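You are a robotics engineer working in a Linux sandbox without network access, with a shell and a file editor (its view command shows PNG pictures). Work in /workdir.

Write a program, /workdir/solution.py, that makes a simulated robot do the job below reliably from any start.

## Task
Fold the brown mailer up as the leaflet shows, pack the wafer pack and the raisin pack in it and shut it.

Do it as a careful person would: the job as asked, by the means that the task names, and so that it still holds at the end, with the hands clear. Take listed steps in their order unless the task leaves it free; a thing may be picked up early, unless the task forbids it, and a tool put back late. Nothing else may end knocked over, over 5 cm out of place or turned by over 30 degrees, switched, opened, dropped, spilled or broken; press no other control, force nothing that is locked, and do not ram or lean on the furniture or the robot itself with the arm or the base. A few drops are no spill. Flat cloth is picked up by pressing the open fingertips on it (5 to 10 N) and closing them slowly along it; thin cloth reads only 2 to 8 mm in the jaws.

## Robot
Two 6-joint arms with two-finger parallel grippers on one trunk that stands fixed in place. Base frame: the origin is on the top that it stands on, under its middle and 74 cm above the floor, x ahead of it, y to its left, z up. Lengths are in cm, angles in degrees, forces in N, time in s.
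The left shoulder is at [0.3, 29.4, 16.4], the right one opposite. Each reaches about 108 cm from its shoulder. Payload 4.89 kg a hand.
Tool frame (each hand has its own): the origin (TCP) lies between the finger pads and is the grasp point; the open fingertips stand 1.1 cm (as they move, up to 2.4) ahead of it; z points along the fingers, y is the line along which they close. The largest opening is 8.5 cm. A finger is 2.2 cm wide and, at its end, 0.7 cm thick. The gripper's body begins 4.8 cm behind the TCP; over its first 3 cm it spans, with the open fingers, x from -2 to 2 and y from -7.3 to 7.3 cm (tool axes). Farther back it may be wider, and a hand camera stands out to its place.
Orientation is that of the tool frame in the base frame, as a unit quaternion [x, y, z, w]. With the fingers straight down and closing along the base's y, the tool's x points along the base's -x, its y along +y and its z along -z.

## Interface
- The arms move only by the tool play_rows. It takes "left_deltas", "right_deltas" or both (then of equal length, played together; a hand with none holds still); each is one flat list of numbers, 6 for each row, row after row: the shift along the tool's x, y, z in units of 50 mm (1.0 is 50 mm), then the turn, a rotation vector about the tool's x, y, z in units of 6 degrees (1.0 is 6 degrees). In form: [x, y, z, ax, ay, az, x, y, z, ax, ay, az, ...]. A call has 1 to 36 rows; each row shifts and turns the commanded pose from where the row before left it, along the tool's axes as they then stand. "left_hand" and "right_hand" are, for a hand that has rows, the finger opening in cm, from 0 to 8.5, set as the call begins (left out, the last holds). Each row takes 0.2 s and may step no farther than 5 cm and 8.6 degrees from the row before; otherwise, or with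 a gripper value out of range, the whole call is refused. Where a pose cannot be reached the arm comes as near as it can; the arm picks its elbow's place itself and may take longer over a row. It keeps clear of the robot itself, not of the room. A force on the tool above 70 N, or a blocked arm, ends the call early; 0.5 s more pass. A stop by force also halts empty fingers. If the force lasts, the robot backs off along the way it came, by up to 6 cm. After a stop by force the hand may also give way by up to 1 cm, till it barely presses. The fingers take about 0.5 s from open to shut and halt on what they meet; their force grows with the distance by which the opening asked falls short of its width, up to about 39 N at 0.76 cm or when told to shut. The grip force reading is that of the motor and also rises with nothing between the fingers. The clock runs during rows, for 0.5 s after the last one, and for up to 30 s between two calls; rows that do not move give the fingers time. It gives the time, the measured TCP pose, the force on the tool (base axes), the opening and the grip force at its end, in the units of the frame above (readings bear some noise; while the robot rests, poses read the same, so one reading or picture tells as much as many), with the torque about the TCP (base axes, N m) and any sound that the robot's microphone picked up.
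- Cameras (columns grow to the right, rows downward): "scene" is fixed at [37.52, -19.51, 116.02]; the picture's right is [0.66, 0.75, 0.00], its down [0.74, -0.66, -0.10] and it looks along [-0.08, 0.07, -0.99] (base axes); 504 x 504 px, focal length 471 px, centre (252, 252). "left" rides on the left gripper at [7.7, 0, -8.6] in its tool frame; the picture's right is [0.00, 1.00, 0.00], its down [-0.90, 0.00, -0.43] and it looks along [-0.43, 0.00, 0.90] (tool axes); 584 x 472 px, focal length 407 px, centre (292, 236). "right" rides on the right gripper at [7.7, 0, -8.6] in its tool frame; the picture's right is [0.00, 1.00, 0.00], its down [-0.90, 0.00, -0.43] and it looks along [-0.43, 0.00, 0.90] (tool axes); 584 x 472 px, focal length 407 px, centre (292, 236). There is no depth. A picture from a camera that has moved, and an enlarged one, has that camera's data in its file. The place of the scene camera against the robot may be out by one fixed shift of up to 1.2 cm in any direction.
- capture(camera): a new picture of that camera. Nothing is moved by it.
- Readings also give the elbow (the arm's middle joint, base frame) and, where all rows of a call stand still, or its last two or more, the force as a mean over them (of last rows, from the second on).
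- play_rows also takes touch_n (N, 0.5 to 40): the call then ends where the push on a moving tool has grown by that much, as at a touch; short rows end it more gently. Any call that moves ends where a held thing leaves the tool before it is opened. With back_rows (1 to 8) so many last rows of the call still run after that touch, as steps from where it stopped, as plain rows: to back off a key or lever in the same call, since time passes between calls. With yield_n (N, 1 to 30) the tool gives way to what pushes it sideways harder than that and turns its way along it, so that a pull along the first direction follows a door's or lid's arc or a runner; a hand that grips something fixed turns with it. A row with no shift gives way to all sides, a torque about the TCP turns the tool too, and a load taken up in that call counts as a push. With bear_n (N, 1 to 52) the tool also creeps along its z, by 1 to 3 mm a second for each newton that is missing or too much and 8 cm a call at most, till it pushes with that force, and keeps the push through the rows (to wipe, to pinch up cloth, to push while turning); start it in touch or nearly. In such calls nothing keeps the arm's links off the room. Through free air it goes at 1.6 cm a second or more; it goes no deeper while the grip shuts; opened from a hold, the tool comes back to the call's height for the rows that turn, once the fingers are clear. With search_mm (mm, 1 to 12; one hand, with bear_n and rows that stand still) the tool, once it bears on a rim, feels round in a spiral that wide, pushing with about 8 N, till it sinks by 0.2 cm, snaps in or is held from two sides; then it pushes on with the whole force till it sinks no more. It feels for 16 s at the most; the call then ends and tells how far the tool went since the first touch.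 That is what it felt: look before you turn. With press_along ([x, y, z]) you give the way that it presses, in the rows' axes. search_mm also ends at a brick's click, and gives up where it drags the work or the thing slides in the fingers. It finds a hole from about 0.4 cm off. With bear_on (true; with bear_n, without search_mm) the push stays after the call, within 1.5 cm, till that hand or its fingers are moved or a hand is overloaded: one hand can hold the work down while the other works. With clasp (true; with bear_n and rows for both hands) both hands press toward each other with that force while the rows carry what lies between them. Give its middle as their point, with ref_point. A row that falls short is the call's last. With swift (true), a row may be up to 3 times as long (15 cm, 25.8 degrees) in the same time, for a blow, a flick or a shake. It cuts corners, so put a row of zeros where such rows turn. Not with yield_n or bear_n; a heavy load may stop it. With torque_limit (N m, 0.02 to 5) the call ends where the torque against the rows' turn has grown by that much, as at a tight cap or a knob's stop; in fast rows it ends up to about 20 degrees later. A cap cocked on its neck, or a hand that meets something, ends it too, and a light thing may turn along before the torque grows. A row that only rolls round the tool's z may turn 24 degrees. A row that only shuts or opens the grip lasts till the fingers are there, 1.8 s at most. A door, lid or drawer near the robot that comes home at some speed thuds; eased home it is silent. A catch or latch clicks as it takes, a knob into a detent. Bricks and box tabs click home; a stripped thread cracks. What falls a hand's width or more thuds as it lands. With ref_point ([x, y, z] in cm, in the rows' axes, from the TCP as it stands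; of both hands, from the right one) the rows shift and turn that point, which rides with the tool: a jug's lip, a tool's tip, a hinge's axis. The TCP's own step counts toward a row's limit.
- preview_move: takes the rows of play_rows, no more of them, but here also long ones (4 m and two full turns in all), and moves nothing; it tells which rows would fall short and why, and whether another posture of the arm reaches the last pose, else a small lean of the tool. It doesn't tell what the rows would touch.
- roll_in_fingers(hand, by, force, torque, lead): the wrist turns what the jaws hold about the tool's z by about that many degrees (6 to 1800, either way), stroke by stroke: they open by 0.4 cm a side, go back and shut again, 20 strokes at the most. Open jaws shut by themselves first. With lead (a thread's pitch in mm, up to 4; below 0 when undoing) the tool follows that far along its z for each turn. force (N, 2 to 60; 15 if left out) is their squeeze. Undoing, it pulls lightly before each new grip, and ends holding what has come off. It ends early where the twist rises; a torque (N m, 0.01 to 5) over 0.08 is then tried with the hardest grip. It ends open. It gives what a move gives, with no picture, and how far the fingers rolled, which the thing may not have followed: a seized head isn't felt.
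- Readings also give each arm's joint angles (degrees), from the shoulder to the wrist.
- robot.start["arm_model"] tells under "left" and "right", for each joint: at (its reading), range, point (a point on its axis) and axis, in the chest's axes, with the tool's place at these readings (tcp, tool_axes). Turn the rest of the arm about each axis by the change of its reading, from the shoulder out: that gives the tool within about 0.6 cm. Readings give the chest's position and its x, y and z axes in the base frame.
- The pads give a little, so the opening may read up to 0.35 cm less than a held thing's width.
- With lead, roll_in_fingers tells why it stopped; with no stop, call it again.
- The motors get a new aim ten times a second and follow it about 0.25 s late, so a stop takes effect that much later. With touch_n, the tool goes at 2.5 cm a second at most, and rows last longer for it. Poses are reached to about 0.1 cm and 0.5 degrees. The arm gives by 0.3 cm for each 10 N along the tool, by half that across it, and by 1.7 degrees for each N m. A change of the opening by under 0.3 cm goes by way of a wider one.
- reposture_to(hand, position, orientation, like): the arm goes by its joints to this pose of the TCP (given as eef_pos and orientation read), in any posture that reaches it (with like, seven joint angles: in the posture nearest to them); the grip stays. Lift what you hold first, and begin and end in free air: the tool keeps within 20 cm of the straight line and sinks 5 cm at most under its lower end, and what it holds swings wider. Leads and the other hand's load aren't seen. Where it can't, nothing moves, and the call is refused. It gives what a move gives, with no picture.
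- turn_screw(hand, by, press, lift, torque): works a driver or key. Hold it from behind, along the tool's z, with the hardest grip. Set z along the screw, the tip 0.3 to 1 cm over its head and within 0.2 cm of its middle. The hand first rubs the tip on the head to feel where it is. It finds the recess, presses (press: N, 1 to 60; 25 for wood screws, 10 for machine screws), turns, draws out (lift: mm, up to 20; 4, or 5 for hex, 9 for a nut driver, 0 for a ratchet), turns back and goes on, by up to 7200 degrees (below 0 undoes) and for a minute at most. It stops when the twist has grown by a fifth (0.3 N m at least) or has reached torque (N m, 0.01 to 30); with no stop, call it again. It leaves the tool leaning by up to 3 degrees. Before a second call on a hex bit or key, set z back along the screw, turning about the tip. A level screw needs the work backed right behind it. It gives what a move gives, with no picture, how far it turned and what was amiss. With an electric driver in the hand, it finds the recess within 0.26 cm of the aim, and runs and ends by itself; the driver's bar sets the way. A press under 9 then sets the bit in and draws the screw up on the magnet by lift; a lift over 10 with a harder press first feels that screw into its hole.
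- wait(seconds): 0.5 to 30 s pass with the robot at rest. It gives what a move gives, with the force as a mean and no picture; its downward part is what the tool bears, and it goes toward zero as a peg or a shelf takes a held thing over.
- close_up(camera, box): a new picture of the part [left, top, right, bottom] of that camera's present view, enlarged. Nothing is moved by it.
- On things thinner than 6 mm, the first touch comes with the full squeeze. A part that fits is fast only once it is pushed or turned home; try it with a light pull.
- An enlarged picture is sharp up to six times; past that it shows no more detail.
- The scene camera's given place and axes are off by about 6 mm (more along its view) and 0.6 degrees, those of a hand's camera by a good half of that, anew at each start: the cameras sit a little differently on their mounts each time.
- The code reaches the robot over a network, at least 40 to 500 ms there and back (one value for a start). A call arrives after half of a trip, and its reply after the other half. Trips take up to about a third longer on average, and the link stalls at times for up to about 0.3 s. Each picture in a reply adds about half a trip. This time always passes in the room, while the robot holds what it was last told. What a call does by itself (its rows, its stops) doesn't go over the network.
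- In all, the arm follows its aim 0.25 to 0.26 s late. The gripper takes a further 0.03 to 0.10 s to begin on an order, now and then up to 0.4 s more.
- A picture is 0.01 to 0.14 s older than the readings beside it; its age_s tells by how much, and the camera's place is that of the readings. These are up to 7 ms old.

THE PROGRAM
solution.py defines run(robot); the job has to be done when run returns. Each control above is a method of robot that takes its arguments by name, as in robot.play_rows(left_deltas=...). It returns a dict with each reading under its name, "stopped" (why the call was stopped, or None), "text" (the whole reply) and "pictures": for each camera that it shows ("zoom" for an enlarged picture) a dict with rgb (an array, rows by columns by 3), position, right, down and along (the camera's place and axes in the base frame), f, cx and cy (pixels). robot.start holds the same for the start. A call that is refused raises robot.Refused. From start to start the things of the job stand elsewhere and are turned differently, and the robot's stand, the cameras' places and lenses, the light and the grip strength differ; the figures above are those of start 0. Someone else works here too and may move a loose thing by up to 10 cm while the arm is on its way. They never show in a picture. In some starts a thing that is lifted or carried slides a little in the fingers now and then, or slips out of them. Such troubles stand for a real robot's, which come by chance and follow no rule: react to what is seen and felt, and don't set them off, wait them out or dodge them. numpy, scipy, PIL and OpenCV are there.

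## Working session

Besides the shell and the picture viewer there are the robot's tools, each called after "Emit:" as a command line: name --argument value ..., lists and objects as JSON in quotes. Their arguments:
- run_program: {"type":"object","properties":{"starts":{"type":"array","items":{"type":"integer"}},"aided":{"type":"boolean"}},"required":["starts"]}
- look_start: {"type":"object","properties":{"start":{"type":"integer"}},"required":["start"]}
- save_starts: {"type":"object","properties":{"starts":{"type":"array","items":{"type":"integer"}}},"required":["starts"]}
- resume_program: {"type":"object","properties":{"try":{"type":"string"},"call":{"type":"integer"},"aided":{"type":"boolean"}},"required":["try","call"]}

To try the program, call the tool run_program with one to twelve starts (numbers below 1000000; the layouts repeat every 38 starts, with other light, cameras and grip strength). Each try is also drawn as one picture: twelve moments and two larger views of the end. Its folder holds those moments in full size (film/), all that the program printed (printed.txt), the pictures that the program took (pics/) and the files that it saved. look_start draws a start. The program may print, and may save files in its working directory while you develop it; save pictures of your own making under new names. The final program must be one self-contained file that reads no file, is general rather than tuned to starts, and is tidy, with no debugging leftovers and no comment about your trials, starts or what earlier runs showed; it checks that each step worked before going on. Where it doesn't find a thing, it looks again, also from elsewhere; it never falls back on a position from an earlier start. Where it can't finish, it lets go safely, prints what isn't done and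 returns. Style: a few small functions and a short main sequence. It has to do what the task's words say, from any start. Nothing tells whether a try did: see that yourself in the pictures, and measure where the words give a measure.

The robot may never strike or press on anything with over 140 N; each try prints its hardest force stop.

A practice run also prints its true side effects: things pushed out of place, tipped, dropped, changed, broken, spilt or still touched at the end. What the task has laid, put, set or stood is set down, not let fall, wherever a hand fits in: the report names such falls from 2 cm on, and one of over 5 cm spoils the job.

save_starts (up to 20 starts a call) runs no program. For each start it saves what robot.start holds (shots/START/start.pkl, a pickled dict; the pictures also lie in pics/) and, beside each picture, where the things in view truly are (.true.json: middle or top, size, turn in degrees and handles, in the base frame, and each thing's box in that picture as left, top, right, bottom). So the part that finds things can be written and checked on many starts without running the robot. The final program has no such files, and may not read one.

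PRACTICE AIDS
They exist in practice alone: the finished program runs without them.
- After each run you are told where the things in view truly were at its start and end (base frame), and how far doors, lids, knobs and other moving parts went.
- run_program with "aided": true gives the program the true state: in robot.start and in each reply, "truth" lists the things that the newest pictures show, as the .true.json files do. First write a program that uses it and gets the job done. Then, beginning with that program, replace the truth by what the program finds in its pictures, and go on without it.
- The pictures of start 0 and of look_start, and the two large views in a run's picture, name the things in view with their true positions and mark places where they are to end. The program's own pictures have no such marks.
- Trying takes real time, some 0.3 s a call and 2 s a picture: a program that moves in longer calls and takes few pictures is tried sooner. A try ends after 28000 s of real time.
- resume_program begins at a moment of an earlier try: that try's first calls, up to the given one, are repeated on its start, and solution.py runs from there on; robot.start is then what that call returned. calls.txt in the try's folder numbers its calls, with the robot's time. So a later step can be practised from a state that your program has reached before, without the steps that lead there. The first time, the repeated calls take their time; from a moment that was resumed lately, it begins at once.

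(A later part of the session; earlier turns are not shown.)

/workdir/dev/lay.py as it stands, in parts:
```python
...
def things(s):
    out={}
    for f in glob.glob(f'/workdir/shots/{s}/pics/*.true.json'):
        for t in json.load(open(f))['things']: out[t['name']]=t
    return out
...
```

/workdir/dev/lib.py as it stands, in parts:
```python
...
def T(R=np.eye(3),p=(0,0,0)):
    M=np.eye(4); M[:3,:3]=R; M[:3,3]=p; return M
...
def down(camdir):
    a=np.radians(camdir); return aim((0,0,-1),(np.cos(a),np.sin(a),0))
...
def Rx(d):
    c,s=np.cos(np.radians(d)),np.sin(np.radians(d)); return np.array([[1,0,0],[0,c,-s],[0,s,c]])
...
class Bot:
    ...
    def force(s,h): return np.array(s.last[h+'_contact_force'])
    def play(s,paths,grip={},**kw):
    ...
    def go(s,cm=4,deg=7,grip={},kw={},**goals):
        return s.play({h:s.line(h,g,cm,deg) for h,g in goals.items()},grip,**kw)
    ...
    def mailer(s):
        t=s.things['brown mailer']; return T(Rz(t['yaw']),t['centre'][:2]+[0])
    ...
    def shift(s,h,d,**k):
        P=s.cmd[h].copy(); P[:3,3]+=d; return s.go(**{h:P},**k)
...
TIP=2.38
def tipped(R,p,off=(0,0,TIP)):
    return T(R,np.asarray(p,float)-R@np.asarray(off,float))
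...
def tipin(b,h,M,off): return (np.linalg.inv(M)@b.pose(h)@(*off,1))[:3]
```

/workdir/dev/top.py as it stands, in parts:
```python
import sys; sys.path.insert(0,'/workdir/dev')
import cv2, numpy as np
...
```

Emit:
resume_program --try "runs/026_start1" --call 5 --aided true

```text
start 1: the program ran to its end; ended at 65 s after 29 calls; force stops 0; side effects: mailer is still touched; mailer back is still touched; mailer lid is still touched; picture: runs/027_start1/film.png
truly, at the start (base frame, cm): brown mailer middle [21.0, 3.2, 0.2], turned 86.0 degrees; wafer pack middle [19.1, -32.2, 0.9], turned 162.0 degrees; brown mailer inside top [20.6, 3.2, 0.3], turned 86.0 degrees; raisin pack middle [12.1, 28.7, 0.9], turned 75.0 degrees; brown mailer left front ear middle [28.7, -9.0, 0.2], turned to -0.0 degrees (shut 90.0, open 0.0)
truly, at the end (base frame, cm): brown mailer middle [20.9, 3.3, 0.2], turned 86.0 degrees; wafer pack middle [19.1, -32.2, 0.9], turned 162.0 degrees; brown mailer inside top [20.5, 3.3, 0.3], turned 86.0 degrees; raisin pack middle [12.1, 28.7, 0.9], turned 75.0 degrees; brown mailer back wall middle [12.1, 3.9, 0.2], turned to -0.0 degrees (shut 90.0, open 0.0); brown mailer left back ear middle [11.4, -7.6, 0.2], turned to 0.2 degrees (shut 90.0, open 0.0); brown mailer lid middle [3.5, 4.5, 0.2], turned to 0.1 degrees (shut 90.0, open 0.0); brown mailer front wall middle [27.1, 2.8, 3.2], turned to 78.4 degrees (shut 90.0, open 0.0); brown mailer left outer wall middle [20.0, -9.2, 0.2], turned to 0.0 degrees (shut 90.0, open 0.0); brown mailer left lid wing middle [2.7, -6.0, 0.2], turned to 0.3 degrees (shut 90.0, open 0.0); brown mailer right back ear middle [13.1, 15.4, 0.2], turned to 0.1 degrees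 (shut 90.0, open 0.0); brown mailer left wall top middle [19.7, -12.7, 0.2], turned to -0.0 degrees (shut 90.0, open 0.0); brown mailer left front ear middle [26.6, -8.7, 3.0], turned to -7.4 degrees (shut 90.0, open 0.0); brown mailer right lid wing middle [4.2, 15.0, 0.2], turned to 0.2 degrees (shut 90.0, open 0.0); brown mailer right outer wall middle [21.8, 15.7, 0.2], turned to 0.0 degrees (shut 90.0, open 0.0); brown mailer left inner wall middle [19.5, -16.1, 0.2], turned to -0.0 degrees (shut 90.0, open 0.0)
truly, parts that move: brown mailer left front ear turns from 90 (shut) to 0 (open) degrees: -0 at the start, -22 to -0 on the way, -7.4 at the end; brown mailer back wall turns from 90 (shut) to 0 (open) degrees: -0 at the start, -0 to -0 on the way, -0 at the end; brown mailer left back ear turns from 90 (shut) to 0 (open) degrees: 0 at the start, 0 to 0.2 on the way, 0.2 at the end; brown mailer lid turns from 90 (shut) to 0 (open) degrees: -0 at the start, -0 to 0.1 on the way, 0.1 at the end; brown mailer left outer wall turns from 90 (shut) to 0 (open) degrees: -0 at the start, -0 to -0 on the way, 0 at the end; brown mailer left lid wing turns from 90 (shut) to 0 (open) degrees: 0 at the start, 0 to 0.3 on the way, 0.3 at the end; brown mailer right back ear turns from 90 (shut) to 0 (open) degrees: 0 at the start, 0 to 0.1 on the way, 0.1 at the end; brown mailer left wall top turns from 90 (shut) to 0 (open) degrees: 0 at the start, 0 to 0 on the way, -0 at the end
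.38  2.53] e[0.57 0.1  0.1 ] F[16.3  0.9  0.7] o0.0 r:[13.54  1.28  1.52] e[-0.05  0.04  0.  ] F[-4.7 -7.  39.4] o8.57 | M [20.9, 3.2, 0.2] 86.0 0 fw=1
[  4.1  -11.84   0.13]
10 now=9.0 Mx=0.115 P=14.7 corner in flap [ 0.11 -6.07 -0.09] [20.9  3.3] [-5.4 -6.4 39.1]
20 now=18.7 Mx=0.217 P=13.9 corner in flap [ 0.1  -6.06 -0.05] [20.9  3.3] [-5.4 -6.3 39.9]
30 now=27.7 Mx=0.266 P=15.1 corner in flap [ 0.08 -6.07  0.  ] [20.9  3.3] [-5.5 -6.1 38.8]
40 now=37.6 Mx=0.269 P=14.7 corner in flap [ 0.1  -6.09  0.02] [20.9  3.3] [-5.6 -5.9 39.9]
50 now=46.7 Mx=0.271 P=16.4 corner in flap [ 0.09 -6.1   0.06] [20.9  3.3] [-6.  -5.3 40.2]
60 now=56.5 Mx=0.267 P=15.8 corner in flap [ 0.08 -6.12  0.08] [20.9  3.3] [-5.4 -5.9 38.4]
70 now=66.3 Mx=0.211 P=15.6 corner in flap [ 0.03 -6.18  0.12] [20.9  3.3] [-5.  -5.3 38.7]
80 now=75.4 Mx=0.227 P=13.7 corner in flap [ 0.05 -6.21  0.13] [20.9  3.3] [-5.5 -5.3 39.9]
90 now=85.9 Mx=0.233 P=14.5 corner in flap [ 0.01 -6.26  0.14] [20.9  3.3] [-5.5 -5.8 39.3]
100 now=94.6 Mx=0.216 P=14.6 corner in flap [ 0.02 -6.28  0.14] [20.9  3.3] [-4.3 -6.7 39.8]
110 now=106.6 Mx=0.151 P=15.9 corner in flap [ 0.02 -6.35  0.13] [20.9  3.3] [-5.9 -6.7 39.3]
120 now=116.6 Mx=0.145 P=15.2 corner in flap [ 0.03 -6.36  0.11] [20.9  3.2] [-4.4 -6.1 39.5]
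130 now=127.4 Mx=0.251 P=16.5 corner in flap [ 0.01 -6.41  0.06] [20.9  3.2] [-5.8 -6.1 39.4]
140 now=137.4 Mx=0.314 P=0.4 corner in flap [-0.03 -5.98 -0.01] [20.9  3.2] [-4.3 -5.9 39.5]
150 now=145.0 Mx=0.567 P=2.9 corner in flap [-0.04 -6.01 -0.02] [20.9  3.2] [-5.3 -5.1 38.8]
140 now=138.7 Mx=0.150 P=-0.5 corner in flap [-0.04 -6.03 -0.01] [20.9  3.3] [-4.9 -5.2 38.8]
130 now=129.4 Mx=0.107 P=1.4 corner in flap [ 0.01 -5.99 -0.01] [20.9  3.3] [-4.1 -5.2 39.2]
120 now=119.7 Mx=0.027 P=-0.5 corner in flap [-0.06 -6.06 -0.02] [20.9  3.3] [-5.1 -6.5 39.3]
110 now=110.1 Mx=0.085 P=-0.6 corner in flap [-0.06 -6.04  0.03] [20.9  3.3] [-4.8 -5.4 39. ]
100 now=100.0 Mx=0.014 P=-0.5 corner in flap [-0.09 -6.    0.02] [20.9  3.3] [-3.6 -5.4 39. ]
90 now=89.4 Mx=-0.001 P=-0.1 corner in flap [-0.06 -5.97  0.01] [20.9  3.3] [-3.6 -5.6 38.6]
80 now=79.3 Mx=0.046 P=-0.4 corner in flap [-0.08 -5.95 -0.05] [20.9  3.3] [-4.4 -5.3 38.6]
70 now=78.4 Mx=-0.005 P=0.3 corner in flap [ 0.   -5.83 -0.92] [20.9  3.3] [-4.1 -5.1 39. ]
[29]  t=64.7 l:[30.08  6.6  13.07] e[-0.14  0.09 -0.08] F[0.  0.  0.4] o0.0 r:[13.55  1.3   1.53] e[-0.04  0.06  0.01] F[-4.1 -6.  38.7] o8.59 | M [20.9, 3.3, 0.2] 86.0 0 fw=78 lfe=-7 rfe=-7
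```

```bash
cd /workdir; cat runs/027_start1/printed.txt | cut -c1-220 | head -12
```

```text
[  3.96 -12.35   0.03]
   ! stopped in row 5 (left hand): the force on the tool changed by as much as was asked; the commanded pose now lies on the row's line, as far along as the tool got
[4] touch t=30.5 l:[34.27  6.23  2.5 ] e[0. 0. 0.] F[ 0.8 -0.3 -0.7] o0.0 r:[13.6   1.25  1.52] e[0.01 0.01 0.  ] F[-3.9 -6.7 42.8] o8.57 | M [21.0, 3.2, 0.2] 86.0 0 
[  3.95 -11.94   0.12]
[5] pre t=31.6 l:[34.15  6.38  2.53] e[0.57 0.1  0.1 ] F[16.3  0.9  0.7] o0.0 r:[13.54  1.28  1.52] e[-0.05  0.04  0.  ] F[-4.7 -7.  39.4] o8.57 | M [20.9, 3.2, 0.2] 86.0 0 fw=1
[  4.1  -11.84   0.13]
10 now=9.0 Mx=0.115 P=14.7 corner in flap [ 0.11 -6.07 -0.09] [20.9  3.3] [-5.4 -6.4 39.1]
20 now=18.7 Mx=0.217 P=13.9 corner in flap [ 0.1  -6.06 -0.05] [20.9  3.3] [-5.4 -6.3 39.9]
30 now=27.7 Mx=0.266 P=15.1 corner in flap [ 0.08 -6.07  0.  ] [20.9  3.3] [-5.5 -6.1 38.8]
40 now=37.6 Mx=0.269 P=14.7 corner in flap [ 0.1  -6.09  0.02] [20.9  3.3] [-5.6 -5.9 39.9]
50 now=46.7 Mx=0.271 P=16.4 corner in flap [ 0.09 -6.1   0.06] [20.9  3.3] [-6.  -5.3 40.2]
60 now=56.5 Mx=0.267 P=15.8 corner in flap [ 0.08 -6.12  0.08] [20.9  3.3] [-5.4 -5.9 38.4]
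```

```bash
cd /workdir; cat > solution.py <<'E'
import sys; sys.path.insert(0,'/workdir/dev')
from lib import *
def run(robot):
    b=Bot(robot); M=b.mailer(); p,h='left','right'; L=[p]
    R=down(-90); off=(-1.1,0,TIP)
    F=lambda p,R=R:M@tipped(R,p,off)
    X=4; hinge=np.array([X,-5.65,0.2])
    arc=lambda a,r=5,t=-0.15: hinge+Rx(-a)@(0,-r,t)
    def rep(a):
        f=-M[:3,:3].T@b.force(p); c=tipin(b,p,M,off)-hinge; t=b.things['brown mailer front wall']['now']
        print(f'{a} now={t} Mx={-np.cross(c,f)[0]/100:.3f} ear',b.things['brown mailer left front ear']['now'])
    b.go(left=F(arc(70)))
    for top in (135,155,165):
        b.play({p:[F(arc(a)) for a in np.linspace(80,top,10)]+[F(arc(top))]*3}); rep(top)
        b.play({p:[F(arc(a)) for a in np.linspace(top,65,12)]}); rep('rest')
    # bend back with the +x face
    b.shift(p,(0,0,4)); off=(1.1,0,TIP)
    b.go(left=[F((X,-3.2,9)),F((X,-3.2,5))])
    for lo in (65,50,35):
        b.play({p:[F(arc(a,5,0.15)) for a in np.linspace(105,lo,8)]+[F(arc(lo,5,0.15))]*3}); rep(lo)
        b.play({p:[F(arc(a,5,0.15)) for a in np.linspace(lo,110,8)]}); rep('rest')
    for lo in (15,3):
        b.play({p:[F(arc(a,5,0.15)) for a in np.linspace(105,lo,12)]+[F(arc(lo,5,0.15))]*3}); rep(lo)
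        b.play({p:[F(arc(a,5,0.15)) for a in np.linspace(lo,110,12)]}); rep('rest')
E
```

```text
(no output)
```

Emit:
resume_program --try "runs/027_start1" --call 34 --aided true

```text
start 1: the program ran to its end; ended at 115 s after 19 calls; force stops 0; side effects: mailer is still touched; mailer back is still touched; mailer lid is still touched; picture: runs/028_start1/film.png
truly, at the start (base frame, cm): brown mailer middle [21.0, 3.2, 0.2], turned 86.0 degrees; wafer pack middle [19.1, -32.2, 0.9], turned 162.0 degrees; brown mailer inside top [20.6, 3.2, 0.3], turned 86.0 degrees; raisin pack middle [12.1, 28.7, 0.9], turned 75.0 degrees; brown mailer left front ear middle [28.7, -9.0, 0.2], turned to -0.0 degrees (shut 90.0, open 0.0)
truly, at the end (base frame, cm): brown mailer middle [21.2, 3.3, 0.2], turned 86.0 degrees; wafer pack middle [19.1, -32.2, 0.9], turned 162.0 degrees; brown mailer inside top [20.8, 3.3, 0.3], turned 86.0 degrees; raisin pack middle [12.1, 28.7, 0.9], turned 75.0 degrees; brown mailer back wall middle [12.4, 4.0, 0.1], turned to -0.0 degrees (shut 90.0, open 0.0); brown mailer front wall middle [29.4, 2.7, 1.8], turned to 32.3 degrees (shut 90.0, open 0.0); brown mailer left back ear middle [11.7, -7.5, 0.2], turned to 0.2 degrees (shut 90.0, open 0.0); brown mailer lid middle [3.8, 4.6, 0.2], turned to 0.1 degrees (shut 90.0, open 0.0); brown mailer right front ear middle [30.3, 14.1, 1.7], turned to -3.0 degrees (shut 90.0, open 0.0); brown mailer right outer wall middle [22.1, 15.8, 0.2], turned to 0.3 degrees (shut 90.0, open 0.0); brown mailer left outer wall middle [20.2, -9.2, 0.2], turned to 0.4 degrees (shut 90.0, open 0.0); brown mailer left lid wing middle [2.9, -5.9, 0.2], turned to 0.3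 degrees (shut 90.0, open 0.0); brown mailer right back ear middle [13.4, 15.4, 0.2], turned to 0.1 degrees (shut 90.0, open 0.0); brown mailer right wall top middle [22.4, 19.2, 0.2], turned to -0.0 degrees (shut 90.0, open 0.0); brown mailer left wall top middle [20.0, -12.6, 0.2], turned to -0.0 degrees (shut 90.0, open 0.0); brown mailer right lid wing middle [4.5, 15.1, 0.2], turned to 0.3 degrees (shut 90.0, open 0.0)
truly, parts that move: brown mailer left front ear turns from 90 (shut) to 0 (open) degrees: -0 at the start, -69 to -0 on the way, -0.3 at the end; brown mailer back wall turns from 90 (shut) to 0 (open) degrees: -0 at the start, -0 to 2.9 on the way, -0 at the end; brown mailer left back ear turns from 90 (shut) to 0 (open) degrees: 0 at the start, 0 to 0.2 on the way, 0.2 at the end; brown mailer lid turns from 90 (shut) to 0 (open) degrees: -0 at the start, -0 to 0.1 on the way, 0.1 at the end; brown mailer left outer wall turns from 90 (shut) to 0 (open) degrees: -0 at the start, -0 to 0.4 on the way, 0.4 at the end; brown mailer left lid wing turns from 90 (shut) to 0 (open) degrees: 0 at the start, 0 to 0.3 on the way, 0.3 at the end; brown mailer right back ear turns from 90 (shut) to 0 (open) degrees: 0 at the start, 0 to 0.1 on the way, 0.1 at the end; brown mailer left wall top turns from 90 (shut) to 0 (open) degrees: 0 at the start, 0 to 0 on the way, -0 at the end
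135 now=132.7 Mx=0.104 ear -7.4
rest now=78.4 Mx=-0.018 ear -7.4
155 now=147.4 Mx=0.628 ear -28.2
rest now=82.6 Mx=-0.008 ear -10.6
165 now=158.9 Mx=0.616 ear -69.0
rest now=87.6 Mx=0.008 ear -32.9
65 now=63.6 Mx=-0.529 ear -32.2
rest now=78.8 Mx=-0.000 ear -30.1
50 now=52.5 Mx=-0.045 ear -6.7
rest now=71.4 Mx=-0.021 ear -6.7
35 now=37.3 Mx=-0.047 ear -3.6
rest now=67.4 Mx=0.001 ear -3.6
15 now=16.4 Mx=-0.100 ear -1.3
rest now=45.9 Mx=-0.023 ear -1.3
3 now=3.5 Mx=-0.068 ear -0.3
rest now=32.3 Mx=0.042 ear -0.3
```

```bash
cd /workdir; ls; ls dev runs | head -80; cat dev/lib.py
```

```text
dev
pics
runs
shots
solution.py
start0
dev:
__pycache__
lay.py
lib.py
sheet.py
top.py

runs:
002_start1
004_start18
005_start1
006_start1
007_start1
008_start1
009_start1
010_start1
011_start1
012_start1
013_start1
014_start1
015_start1
016_start1
017_start1
018_start1
019_start1
020_start1
021_start1
022_start1
023_start1
024_start33
025_start1
026_start1
027_start1
028_start1
import numpy as np, json, time
from scipy.spatial.transform import Rotation as Rot
np.set_printoptions(precision=2, suppress=True, linewidth=160)
H=('left','right')
def T(R=np.eye(3),p=(0,0,0)):
    M=np.eye(4); M[:3,:3]=R; M[:3,3]=p; return M
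def unit(v):
    v=np.asarray(v,float); return v/np.linalg.norm(v)
def rot(axis,deg): return Rot.from_rotvec(unit(axis)*np.radians(deg)).as_matrix()
def Rz(d): return rot((0,0,1),d)
def aim(z,x):
    z=unit(z); x=np.asarray(x,float); x=unit(x-z*(x@z)); return np.column_stack([x,np.cross(z,x),z])
def down(camdir):
    a=np.radians(camdir); return aim((0,0,-1),(np.cos(a),np.sin(a),0))
def interp(A,B,t):
    w=Rot.from_matrix(A[:3,:3].T@B[:3,:3]).as_rotvec()
    return T(A[:3,:3]@Rot.from_rotvec(w*t).as_matrix(),A[:3,3]+(B[:3,3]-A[:3,3])*t)
def nsteps(A,B,cm,deg):
    w=np.degrees(Rot.from_matrix(A[:3,:3].T@B[:3,:3]).magnitude())
    return max(1,int(np.ceil(max(np.linalg.norm(B[:3,3]-A[:3,3])/cm,w/deg))))
def row(A,B):
    return list(A[:3,:3].T@(B[:3,3]-A[:3,3])/5)+list(np.degrees(Rot.from_matrix(A[:3,:3].T@B[:3,:3]).as_rotvec())/6)
S4=np.diag([1.,-1,1,1])
R0=np.array([[-1.,0,0],[0,0,-1],[0,-1,0]])
LIM=np.array([[-170,170],[-95,112],[2,164],[-66,273],[-170,170],[-175,175]])
def Rx(d):
    c,s=np.cos(np.radians(d)),np.sin(np.radians(d)); return np.array([[1,0,0],[0,c,-s],[0,s,c]])
def Ry(d):
    c,s=np.cos(np.radians(d)),np.sin(np.radians(d)); return np.array([[c,0,s],[0,1,0],[-s,0,c]])
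def Rz(d):
    c,s=np.cos(np.radians(d)),np.sin(np.radians(d)); return np.array([[c,-s,0],[s,c,0],[0,0,1]])
def chain(h,q):
    A=T(Rz(-q[0]),(6,42,16.4)); B=A@T(Ry(q[1]),(0,-13.8,0)); C=B@T(Ry(q[2]),(0,13.1,42.5))
    D=C@T(Ry(-q[3]),(0,0,39.2)); E=D@T(Rx(q[4]),(10,-12.7,0)); F=E@T(Ry(q[5])@R0,(0,-24.2,0))
    return [X if h=='left' else S4@X@S4 for X in (A,B,C,D,E,F)]
def fk(h,q): return chain(h,q)[-1]
def ik(h,P,flip=False):
    if h=='right': P=S4@P@S4
    W=P[:3,3]-24.2*P[:3,2]-(6,42,16.4); r2=W[0]**2+W[1]**2-13.4**2
    if r2<=0: return None
    r=np.sqrt(r2); q1=(np.degrees(np.arctan2(-13.4,r)-np.arctan2(W[1],W[0]))+180)%360-180
    R=Rz(q1)@P[:3,:3]; z=R[:,2]; sg=-1 if flip else 1
    q5=sg*np.degrees(np.arccos(np.clip(-z[1],-1,1))); phi=np.degrees(np.arctan2(-sg*z[0],-sg*z[2]))
    Y=Rx(-q5)@Ry(-phi)@R@R0.T; q6=np.degrees(np.arctan2(Y[0,2],Y[0,0]))
    u,v=r-10*np.cos(np.radians(phi)),W[2]+10*np.sin(np.radians(phi))
    c=(u*u+v*v-42.5**2-39.2**2)/(2*42.5*39.2)
    if abs(c)>1: return None
    e=np.arccos(c); q2=np.degrees(np.arctan2(u,v)-np.arctan2(39.2*np.sin(e),42.5+39.2*c))
    return np.array([q1,q2,np.degrees(e),(q2+np.degrees(e)-phi+76)%360-76,q5,q6])
def notes(r):
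    return ' | '.join(l for l in r['text'].split('\n') if not l.startswith(('stops so far','time_s','left_','right_','chest','left joints allow','right joints allow')))
class Bot:
    def __init__(s,robot):
        s.r=robot; s.take(robot.start); s.n=0; s.things={}; s.take(robot.start); s.cmd={h:s.pose(h) for h in H}
    def take(s,r):
        if 'left_eef_pos' in r: s.last=r
        if hasattr(s,'things'):
            for t in r.get('truth') or []: s.things[t['name']]=t
        s.reply=r
        return r
    def pose(s,h): return T(Rot.from_quat(s.last[h+'_orientation']).as_matrix(),s.last[h+'_eef_pos'])
    def force(s,h): return np.array(s.last[h+'_contact_force'])
    def play(s,paths,grip={},**kw):
        n=max(len(p) for p in paths.values())
        cur={h:s.pose(h) for h in paths}
        for i in range(0,n,36):
            a=dict(kw)
            for h,p in paths.items():
                c=s.cmd[h]; rows=[]
                for k in range(i,min(n,i+36)):
                    B=p[min(k,len(p)-1)]; rows+=row(c,B); c=B
                a[h+'_deltas']=[float(x) for x in rows]; s.cmd[h]=c
                if h in grip and i==0: a[h+'_hand']=float(grip[h])
            r=s.take(s.r.play_rows(**a)); s.n+=1
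            x=notes(r)
            if x: print('   !',x)
            if r['stopped'] or 'bear_n' in kw or 'yield_n' in kw or 'out of reach' in x:
                for h in paths: s.cmd[h]=s.pose(h)
            if r['stopped'] or 'out of reach' in x: break
        return r
    def line(s,h,goals,cm=4,deg=7,start=None):
        c=s.cmd[h] if start is None else start; out=[]
        if isinstance(goals,np.ndarray): goals=[goals]
        for G in goals:
            n=nsteps(c,G,cm,deg); out+=[interp(c,G,(k+1)/n) for k in range(n)]; c=G
        return out
    def go(s,cm=4,deg=7,grip={},kw={},**goals):
        return s.play({h:s.line(h,g,cm,deg) for h,g in goals.items()},grip,**kw)
    def q(s,h): return np.delete(s.last[h+'_joint angles'],2)
    def jline(s,h,goals):
        q=ik(h,s.cmd[h]); out=[]
        if isinstance(goals,np.ndarray): goals=[goals]
        for G in goals:
            g=ik(h,G); assert g is not None and (g>LIM[:,0]).all() and (g<LIM[:,1]).all(),(h,g)
            n=1
            while True:
                seg=[fk(h,q+(g-q)*k/n) for k in range(n+1)]
                if all(nsteps(a,b,4.2,7.5)==1 for a,b in zip(seg,seg[1:])): break
                n+=1
            out+=seg[1:]; q=g
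        return out
    def jgo(s,grip={},**goals):
        return s.play({h:s.jline(h,g) for h,g in goals.items()},grip)
    def mailer(s):
        t=s.things['brown mailer']; return T(Rz(t['yaw']),t['centre'][:2]+[0])
    def wait(s,t): return s.take(s.r.wait(seconds=t))
    def hold(s,h,n=10):
        return s.play({h:[s.cmd[h]]*5},bear_n=n,bear_on=True,press_along=fl(s.cmd[h][:3,:3].T@(0,0,-1)))
    def shift(s,h,d,**k):
        P=s.cmd[h].copy(); P[:3,3]+=d; return s.go(**{h:P},**k)
    def show(s,tag='',hs=H):
        tr={t['name']:t for t in s.reply.get('truth') or []}
        a=' '.join(f"{''.join(w[0] for w in n.split()[2:]) if 'lid'!=n.split()[-1] else 'lid'}={t['now']:.0f}" for n,t in sorted(tr.items()) if 'now' in t and abs(t['now'])>0.5)
        m=tr.get('brown mailer',{})
        print(f"[{s.n}] {tag} t={s.last['time_s']:.1f}",*[f"{h[0]}:{np.array(s.last[h+'_eef_pos'])} e{s.pose(h)[:3,3]-s.cmd[h][:3,3]} F{s.force(h)} o{s.last[h+'_opening']}" for h in hs],'| M',m.get('centre'),m.get('yaw'),m.get('tilt'),a)
TIP=2.38
def tipped(R,p,off=(0,0,TIP)):
    return T(R,np.asarray(p,float)-R@np.asarray(off,float))
def lean(cam,toward,deg):
    """fingers down, camera toward azimuth cam, then the wrist leans deg toward azimuth toward"""
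    a=np.radians(toward)
    return rot((-np.sin(a),np.cos(a),0),deg)@down(cam)

def preview(b,**goals):
    a={}
    for h,G in goals.items(): a[h+'_deltas']=[float(x) for x in row(b.pose(h),G)]
    return b.r.preview_move(**a)
def fl(v): return [float(x) for x in v]
def tipz(o): return 2.38+5.7*(np.sqrt(1-(o/11.4-0.106)**2)-0.9944)
def project(c,P):
    d=np.asarray(P,float)-c['position']; z=d@np.asarray(c['along'])
    return np.stack([c['cx']+c['f']*(d@np.asarray(c['right']))/z,c['cy']+c['f']*(d@np.asarray(c['down']))/z],-1)
def loadpic(f):
    from PIL import Image
    c=json.load(open(f[:-4]+'.json')); c['rgb']=np.array(Image.open(f).convert('RGB')); return c
def rectify(c,O,U,V,u0,u1,v0,v1,s,grid=0):
    import cv2
    u,v=np.meshgrid(np.arange(u0,u1,1/s),np.arange(v1,v0,-1/s))
    px=(project(c,np.asarray(O)+u[...,None]*np.asarray(U)+v[...,None]*np.asarray(V))-0.5).astype(np.float32)
    im=cv2.remap(c['rgb'],px[...,0],px[...,1],cv2.INTER_CUBIC)
    if grid:
        o=im.copy()
        for a in np.arange(np.ceil(u0/grid)*grid,u1,grid):
            x=int(round((a-u0)*s)); cv2.line(o,(x,0),(x,im.shape[0]),(0,255,255),1); cv2.putText(im,f'{a:g}',(x+1,12),0,0.4,(255,0,0),1)
        for a in np.arange(np.ceil(v0/grid)*grid,v1,grid):
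            y=int(round((v1-a)*s)); cv2.line(o,(0,y),(im.shape[1],y),(0,255,255),1); cv2.putText(im,f'{a:g}',(1,y-1),0,0.4,(255,0,0),1)
        im=(im*0.75+o*0.25).astype(np.uint8)
    return im
def sync(b,*hs):
    for h in hs or H: b.cmd[h]=b.pose(h)
up=lambda z:T(p=(0,0,z))
def settle(b,h,G,cm=0.25):
    """reach G as measured"""
    b.go(**{h:G},cm=cm); e=G[:3,3]-b.pose(h)[:3,3]
    if np.abs(e).max()>0.04: b.shift(h,e,cm=cm)
def press(b,h,n):
    b.shift(h,(0,0,-0.7),cm=0.12); b.hold(h,n)
def tipin(b,h,M,off): return (np.linalg.inv(M)@b.pose(h)@(*off,1))[:3]
```

```bash
cd /workdir; cat solution.py; cat dev/lay.py; cat dev/top.py; cat dev/sheet.py
```

```text
import sys; sys.path.insert(0,'/workdir/dev')
from lib import *
def run(robot):
    b=Bot(robot); M=b.mailer(); p,h='left','right'; L=[p]
    R=down(-90); off=(-1.1,0,TIP)
    F=lambda p,R=R:M@tipped(R,p,off)
    X=4; hinge=np.array([X,-5.65,0.2])
    arc=lambda a,r=5,t=-0.15: hinge+Rx(-a)@(0,-r,t)
    def rep(a):
        f=-M[:3,:3].T@b.force(p); c=tipin(b,p,M,off)-hinge; t=b.things['brown mailer front wall']['now']
        print(f'{a} now={t} Mx={-np.cross(c,f)[0]/100:.3f} ear',b.things['brown mailer left front ear']['now'])
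    b.go(left=F(arc(70)))
    for top in (135,155,165):
        b.play({p:[F(arc(a)) for a in np.linspace(80,top,10)]+[F(arc(top))]*3}); rep(top)
        b.play({p:[F(arc(a)) for a in np.linspace(top,65,12)]}); rep('rest')
    # bend back with the +x face
    b.shift(p,(0,0,4)); off=(1.1,0,TIP)
    b.go(left=[F((X,-3.2,9)),F((X,-3.2,5))])
    for lo in (65,50,35):
        b.play({p:[F(arc(a,5,0.15)) for a in np.linspace(105,lo,8)]+[F(arc(lo,5,0.15))]*3}); rep(lo)
        b.play({p:[F(arc(a,5,0.15)) for a in np.linspace(lo,110,8)]}); rep('rest')
    for lo in (15,3):
        b.play({p:[F(arc(a,5,0.15)) for a in np.linspace(105,lo,12)]+[F(arc(lo,5,0.15))]*3}); rep(lo)
        b.play({p:[F(arc(a,5,0.15)) for a in np.linspace(lo,110,12)]}); rep('rest')
import json,glob,numpy as np
def things(s):
    out={}
    for f in glob.glob(f'/workdir/shots/{s}/pics/*.true.json'):
        for t in json.load(open(f))['things']: out[t['name']]=t
    return out
if __name__=='__main__':
    for s in range(38):
        T=things(s); r=[]
        for n in ('brown mailer','wafer pack','raisin pack'):
            t=T.get(n); r.append(f"{t['centre'][0]:5.1f} {t['centre'][1]:5.1f} {t['yaw']:5.0f}" if t else ' '*17)
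        o=[(n,t.get('centre'),t.get('yaw'),t.get('size')) for n,t in T.items() if not n.startswith(('brown','wafer','raisin'))]
        print(s,' | '.join(r),o)
import sys; sys.path.insert(0,'/workdir/dev')
import cv2, numpy as np
from lay import things
half=[(0,-11.87),(9,-11.87),(9,-11.75),(11.7,-11.5),(14.05,-10.05),(14.05,-5.9),(9.3,-5.85),(15.63,-5.78),(16.3,-5.35),(22.5,-5.1),(22.5,5.1),(16.3,5.35),(15.63,5.78),(9.3,5.85),(14.1,5.95),(14.1,10.05),(11.7,11.5),(9,11.75),(8.45,11.93),(8.22,12.15),(9.5,12.55),(10.9,13.4),(12.3,14.8),(13.65,16.7),(13.65,20.2),(8.45,22.2),(8.45,22.89),(7.95,22.89),(7.95,27),(6.4,28.55),(0,28.55)]
OUT=np.array(half+[(-x,y) for x,y in half[::-1]])
def place(P,x,y,yaw):
    c,s=np.cos(np.radians(yaw)),np.sin(np.radians(yaw)); return P@np.array([[c,s],[-s,c]])+(x,y)
def rect(a,b): return np.array([(-a,-b),(a,-b),(a,b),(-a,b)])/2
K=2.4
def px(P): P=np.atleast_2d(P); return np.round(np.stack([(70-P[:,1])*K,(65-P[:,0])*K],1)).astype(np.int32)
def view(s,extra=None):
    im=np.full((int(95*K),int(140*K),3),255,np.uint8)
    for x in range(-20,65,10): cv2.line(im,tuple(px((x,70))[0]),tuple(px((x,-70))[0]),(225,225,225))
    for y in range(-60,70,10): cv2.line(im,tuple(px((65,y))[0]),tuple(px((-30,y))[0]),(225,225,225))
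    for n,t in things(s).items():
        if n=='brown mailer': cv2.fillPoly(im,[px(place(OUT,*t['centre'][:2],t['yaw']))],(110,160,200))
        elif n in('wafer pack','raisin pack','mailer leaflet'): cv2.fillPoly(im,[px(place(rect(*t['size'][:2]),*t['centre'][:2],t['yaw']))],{'w':(0,0,220),'r':(160,0,120),'m':(150,150,150)}[n[0]])
    for c,r in (((0,0),5),((6,42),7.5),((6,-42),7.5)): cv2.circle(im,tuple(px(c)[0]),int(r*K),(0,0,0),1)
    if extra is not None: cv2.polylines(im,[px(place(OUT,*extra))],True,(0,140,0))
    cv2.putText(im,str(s),(4,16),0,0.6,(0,0,0),2); cv2.rectangle(im,(0,0),(im.shape[1]-1,im.shape[0]-1),(0,0,0))
    return im
if __name__=='__main__':
    ims=[view(int(s)) for s in sys.argv[1:]]
    while len(ims)%4: ims.append(ims[0]*0)
    cv2.imwrite('/tmp/a.png',np.vstack([np.hstack(ims[i:i+4]) for i in range(0,len(ims),4)]))
import sys,glob
from PIL import Image
out=sys.argv[1]; cols=int(sys.argv[2]); sc=float(sys.argv[3]); fs=sys.argv[4:]
ims=[Image.open(f).convert('RGB') for f in fs]
w=int(max(i.width for i in ims)*sc); h=int(max(i.height for i in ims)*sc)
W=Image.new('RGB',(w*cols,h*((len(ims)+cols-1)//cols)))
for k,i in enumerate(ims): W.paste(i.resize((int(i.width*sc),int(i.height*sc)),Image.LANCZOS),((k%cols)*w,(k//cols)*h))
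W.save(out); print(fs)
```

View /workdir/start0/pics/000_scene.png

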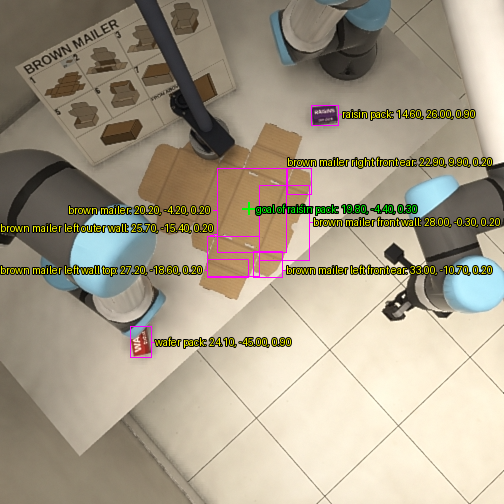

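```bash
cd /workdir; ls runs/002_start1 runs/002_start1/pics runs/004_start18/pics runs/005_start1/pics| head -80; python dev/top.py $(seq 0 19); cp /tmp/a.png /tmp/a1.png; python dev/top.py $(seq 20 37); cp /tmp/a.png /tmp/a2.png; python dev/lay.py
```

```text
runs/002_start1:
pics

runs/002_start1/pics:
000_left.json
000_left.png
000_right.json
000_right.png
000_scene.json
000_scene.png

runs/004_start18/pics:
000_left.json
000_left.png
000_right.json
000_right.png
000_scene.json
000_scene.png
001_zoom.json
001_zoom.png
002_zoom.json
002_zoom.png
003_zoom.json
003_zoom.png
004_zoom.json
004_zoom.png

runs/005_start1/pics:
000_left.json
000_left.png
000_right.json
000_right.png
000_scene.json
000_scene.png
0  20.2  -4.2   116 |  24.1 -45.0   150 |  14.6  26.0    54 []
1  21.0   3.2    86 |  19.1 -32.2   162 |  12.1  28.7    75 []
2  23.4   1.5    79 |   4.3 -23.6  -137 |  12.0  24.4     4 []
3  11.4  12.9   -92 |  32.3  46.7    67 |                   [('mailer leaflet', [51.6, 21.2, 13.3], -78.0, [42.0, 19.3, 26.5])]
4  25.2  -0.4    95 |  21.2 -43.3   131 |  23.7  37.1    -5 []
5  29.7  -0.6    94 |  29.3 -33.9   156 |  23.6  42.6  -154 []
6  16.3   7.2    84 |  22.5 -25.5   172 |  19.5  36.7   -61 []
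7  28.4   5.2    69 |  23.8 -33.2    87 |  24.9  32.3   -28 []
8  11.8   9.8   -91 |  23.8  39.0  -170 |  13.7 -24.8    22 [('mailer leaflet', [52.1, 10.2, 13.3], -99.0, [42.0, 19.3, 26.5])]
9  20.3  -1.1   121 |  10.4 -27.7   -47 |  14.4  24.7   116 []
10  22.7   3.5   108 |  20.3 -25.2  -175 |  27.8  35.8  -163 []
11  28.1   8.2    95 |   8.0 -26.7  -161 |  14.5  29.9    90 []
12  17.0   4.3    89 |  26.9 -27.5    26 |  17.8  36.5   130 []
13  24.7   9.5   107 |  22.8 -32.3  -167 |  20.8  39.0     1 []
14  16.5   0.3    68 |  16.3 -31.7    69 |  13.4  21.3   166 []
15  18.4   9.5    58 |  22.1 -26.5   -86 |                   []
16  23.0   4.9    79 |  11.3 -26.0    72 |  -0.5  26.5   141 []
17   5.0 -21.1  -128 |   6.8  12.9  -156 |                   [('mailer leaflet', [45.8, -7.5, 13.3], -78.0, [42.0, 19.3, 26.5])]
18   0.0  17.4   -70 |  25.1  51.0   156 |  22.7 -19.8    79 [('mailer leaflet', [47.2, 11.3, 13.3], -81.0, [42.0, 19.3, 26.5])]
19  24.2   1.6    71 |                   |  24.1  29.0   -84 []
20  22.7   1.0    64 |  28.6 -32.3   163 |  32.0  32.5   119 []
21  22.1  -6.1    68 |   3.9 -26.9   -88 |  23.5  37.3  -160 []
22  23.7 -12.0    75 |  33.2 -38.3   -79 |  22.5  30.6    48 []
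23  15.1   5.6    68 |   0.9 -26.5   -56 |  20.6  37.6   -91 []
24  27.5  -6.3    77 |                   |  23.0  33.6   -99 []
25  24.4   2.2   116 |  15.3 -26.8   129 |  28.5  36.5   -52 []
26  24.1   9.4   114 |  15.4 -23.7    71 |                   []
27   3.6  21.3  -107 |  26.7  40.0    22 |  13.0  -6.1    10 [('mailer leaflet', [48.4, 2.0, 13.3], -89.0, [42.0, 19.3, 26.5])]
28  22.5   5.2   107 |   9.9 -26.2  -124 |  24.6  38.6   135 []
29  24.9  11.2    88 |   7.1 -21.7    42 |  19.8  40.1   130 []
30  18.6  10.0    75 |  13.8 -21.3    91 |                   []
31  24.1  -3.3    82 |  27.8 -35.1    61 |  18.7  28.5   177 []
32  20.1  -4.6    98 |  -0.3 -29.1   -40 |   2.2  27.4   -69 []
33   0.9  17.6  -107 |  29.2  49.3    37 |   7.9 -20.4    50 [('mailer leaflet', [46.0, 3.1, 13.3], -89.0, [42.0, 19.3, 26.5])]
34  16.9 -11.1   110 |  15.7 -62.7   -44 |  23.0  13.1    12 []
35   7.6  18.0   -62 |  23.8  54.4   173 |  27.4 -16.0   150 [('mailer leaflet', [47.1, 7.4, 13.3], -96.0, [42.0, 19.3, 26.5])]
36  12.8  -6.9   -96 |  13.1  26.3   158 |  20.6 -40.7    24 [('mailer leaflet', [52.6, -10.2, 13.3], -101.0, [42.0, 19.3, 26.5])]
37   3.6 -20.9   -77 |  23.9  19.9   163 |  21.0 -39.1    71 [('mailer leaflet', [44.5, -11.6, 13.3], -90.0, [42.0, 19.3, 26.5])]
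```

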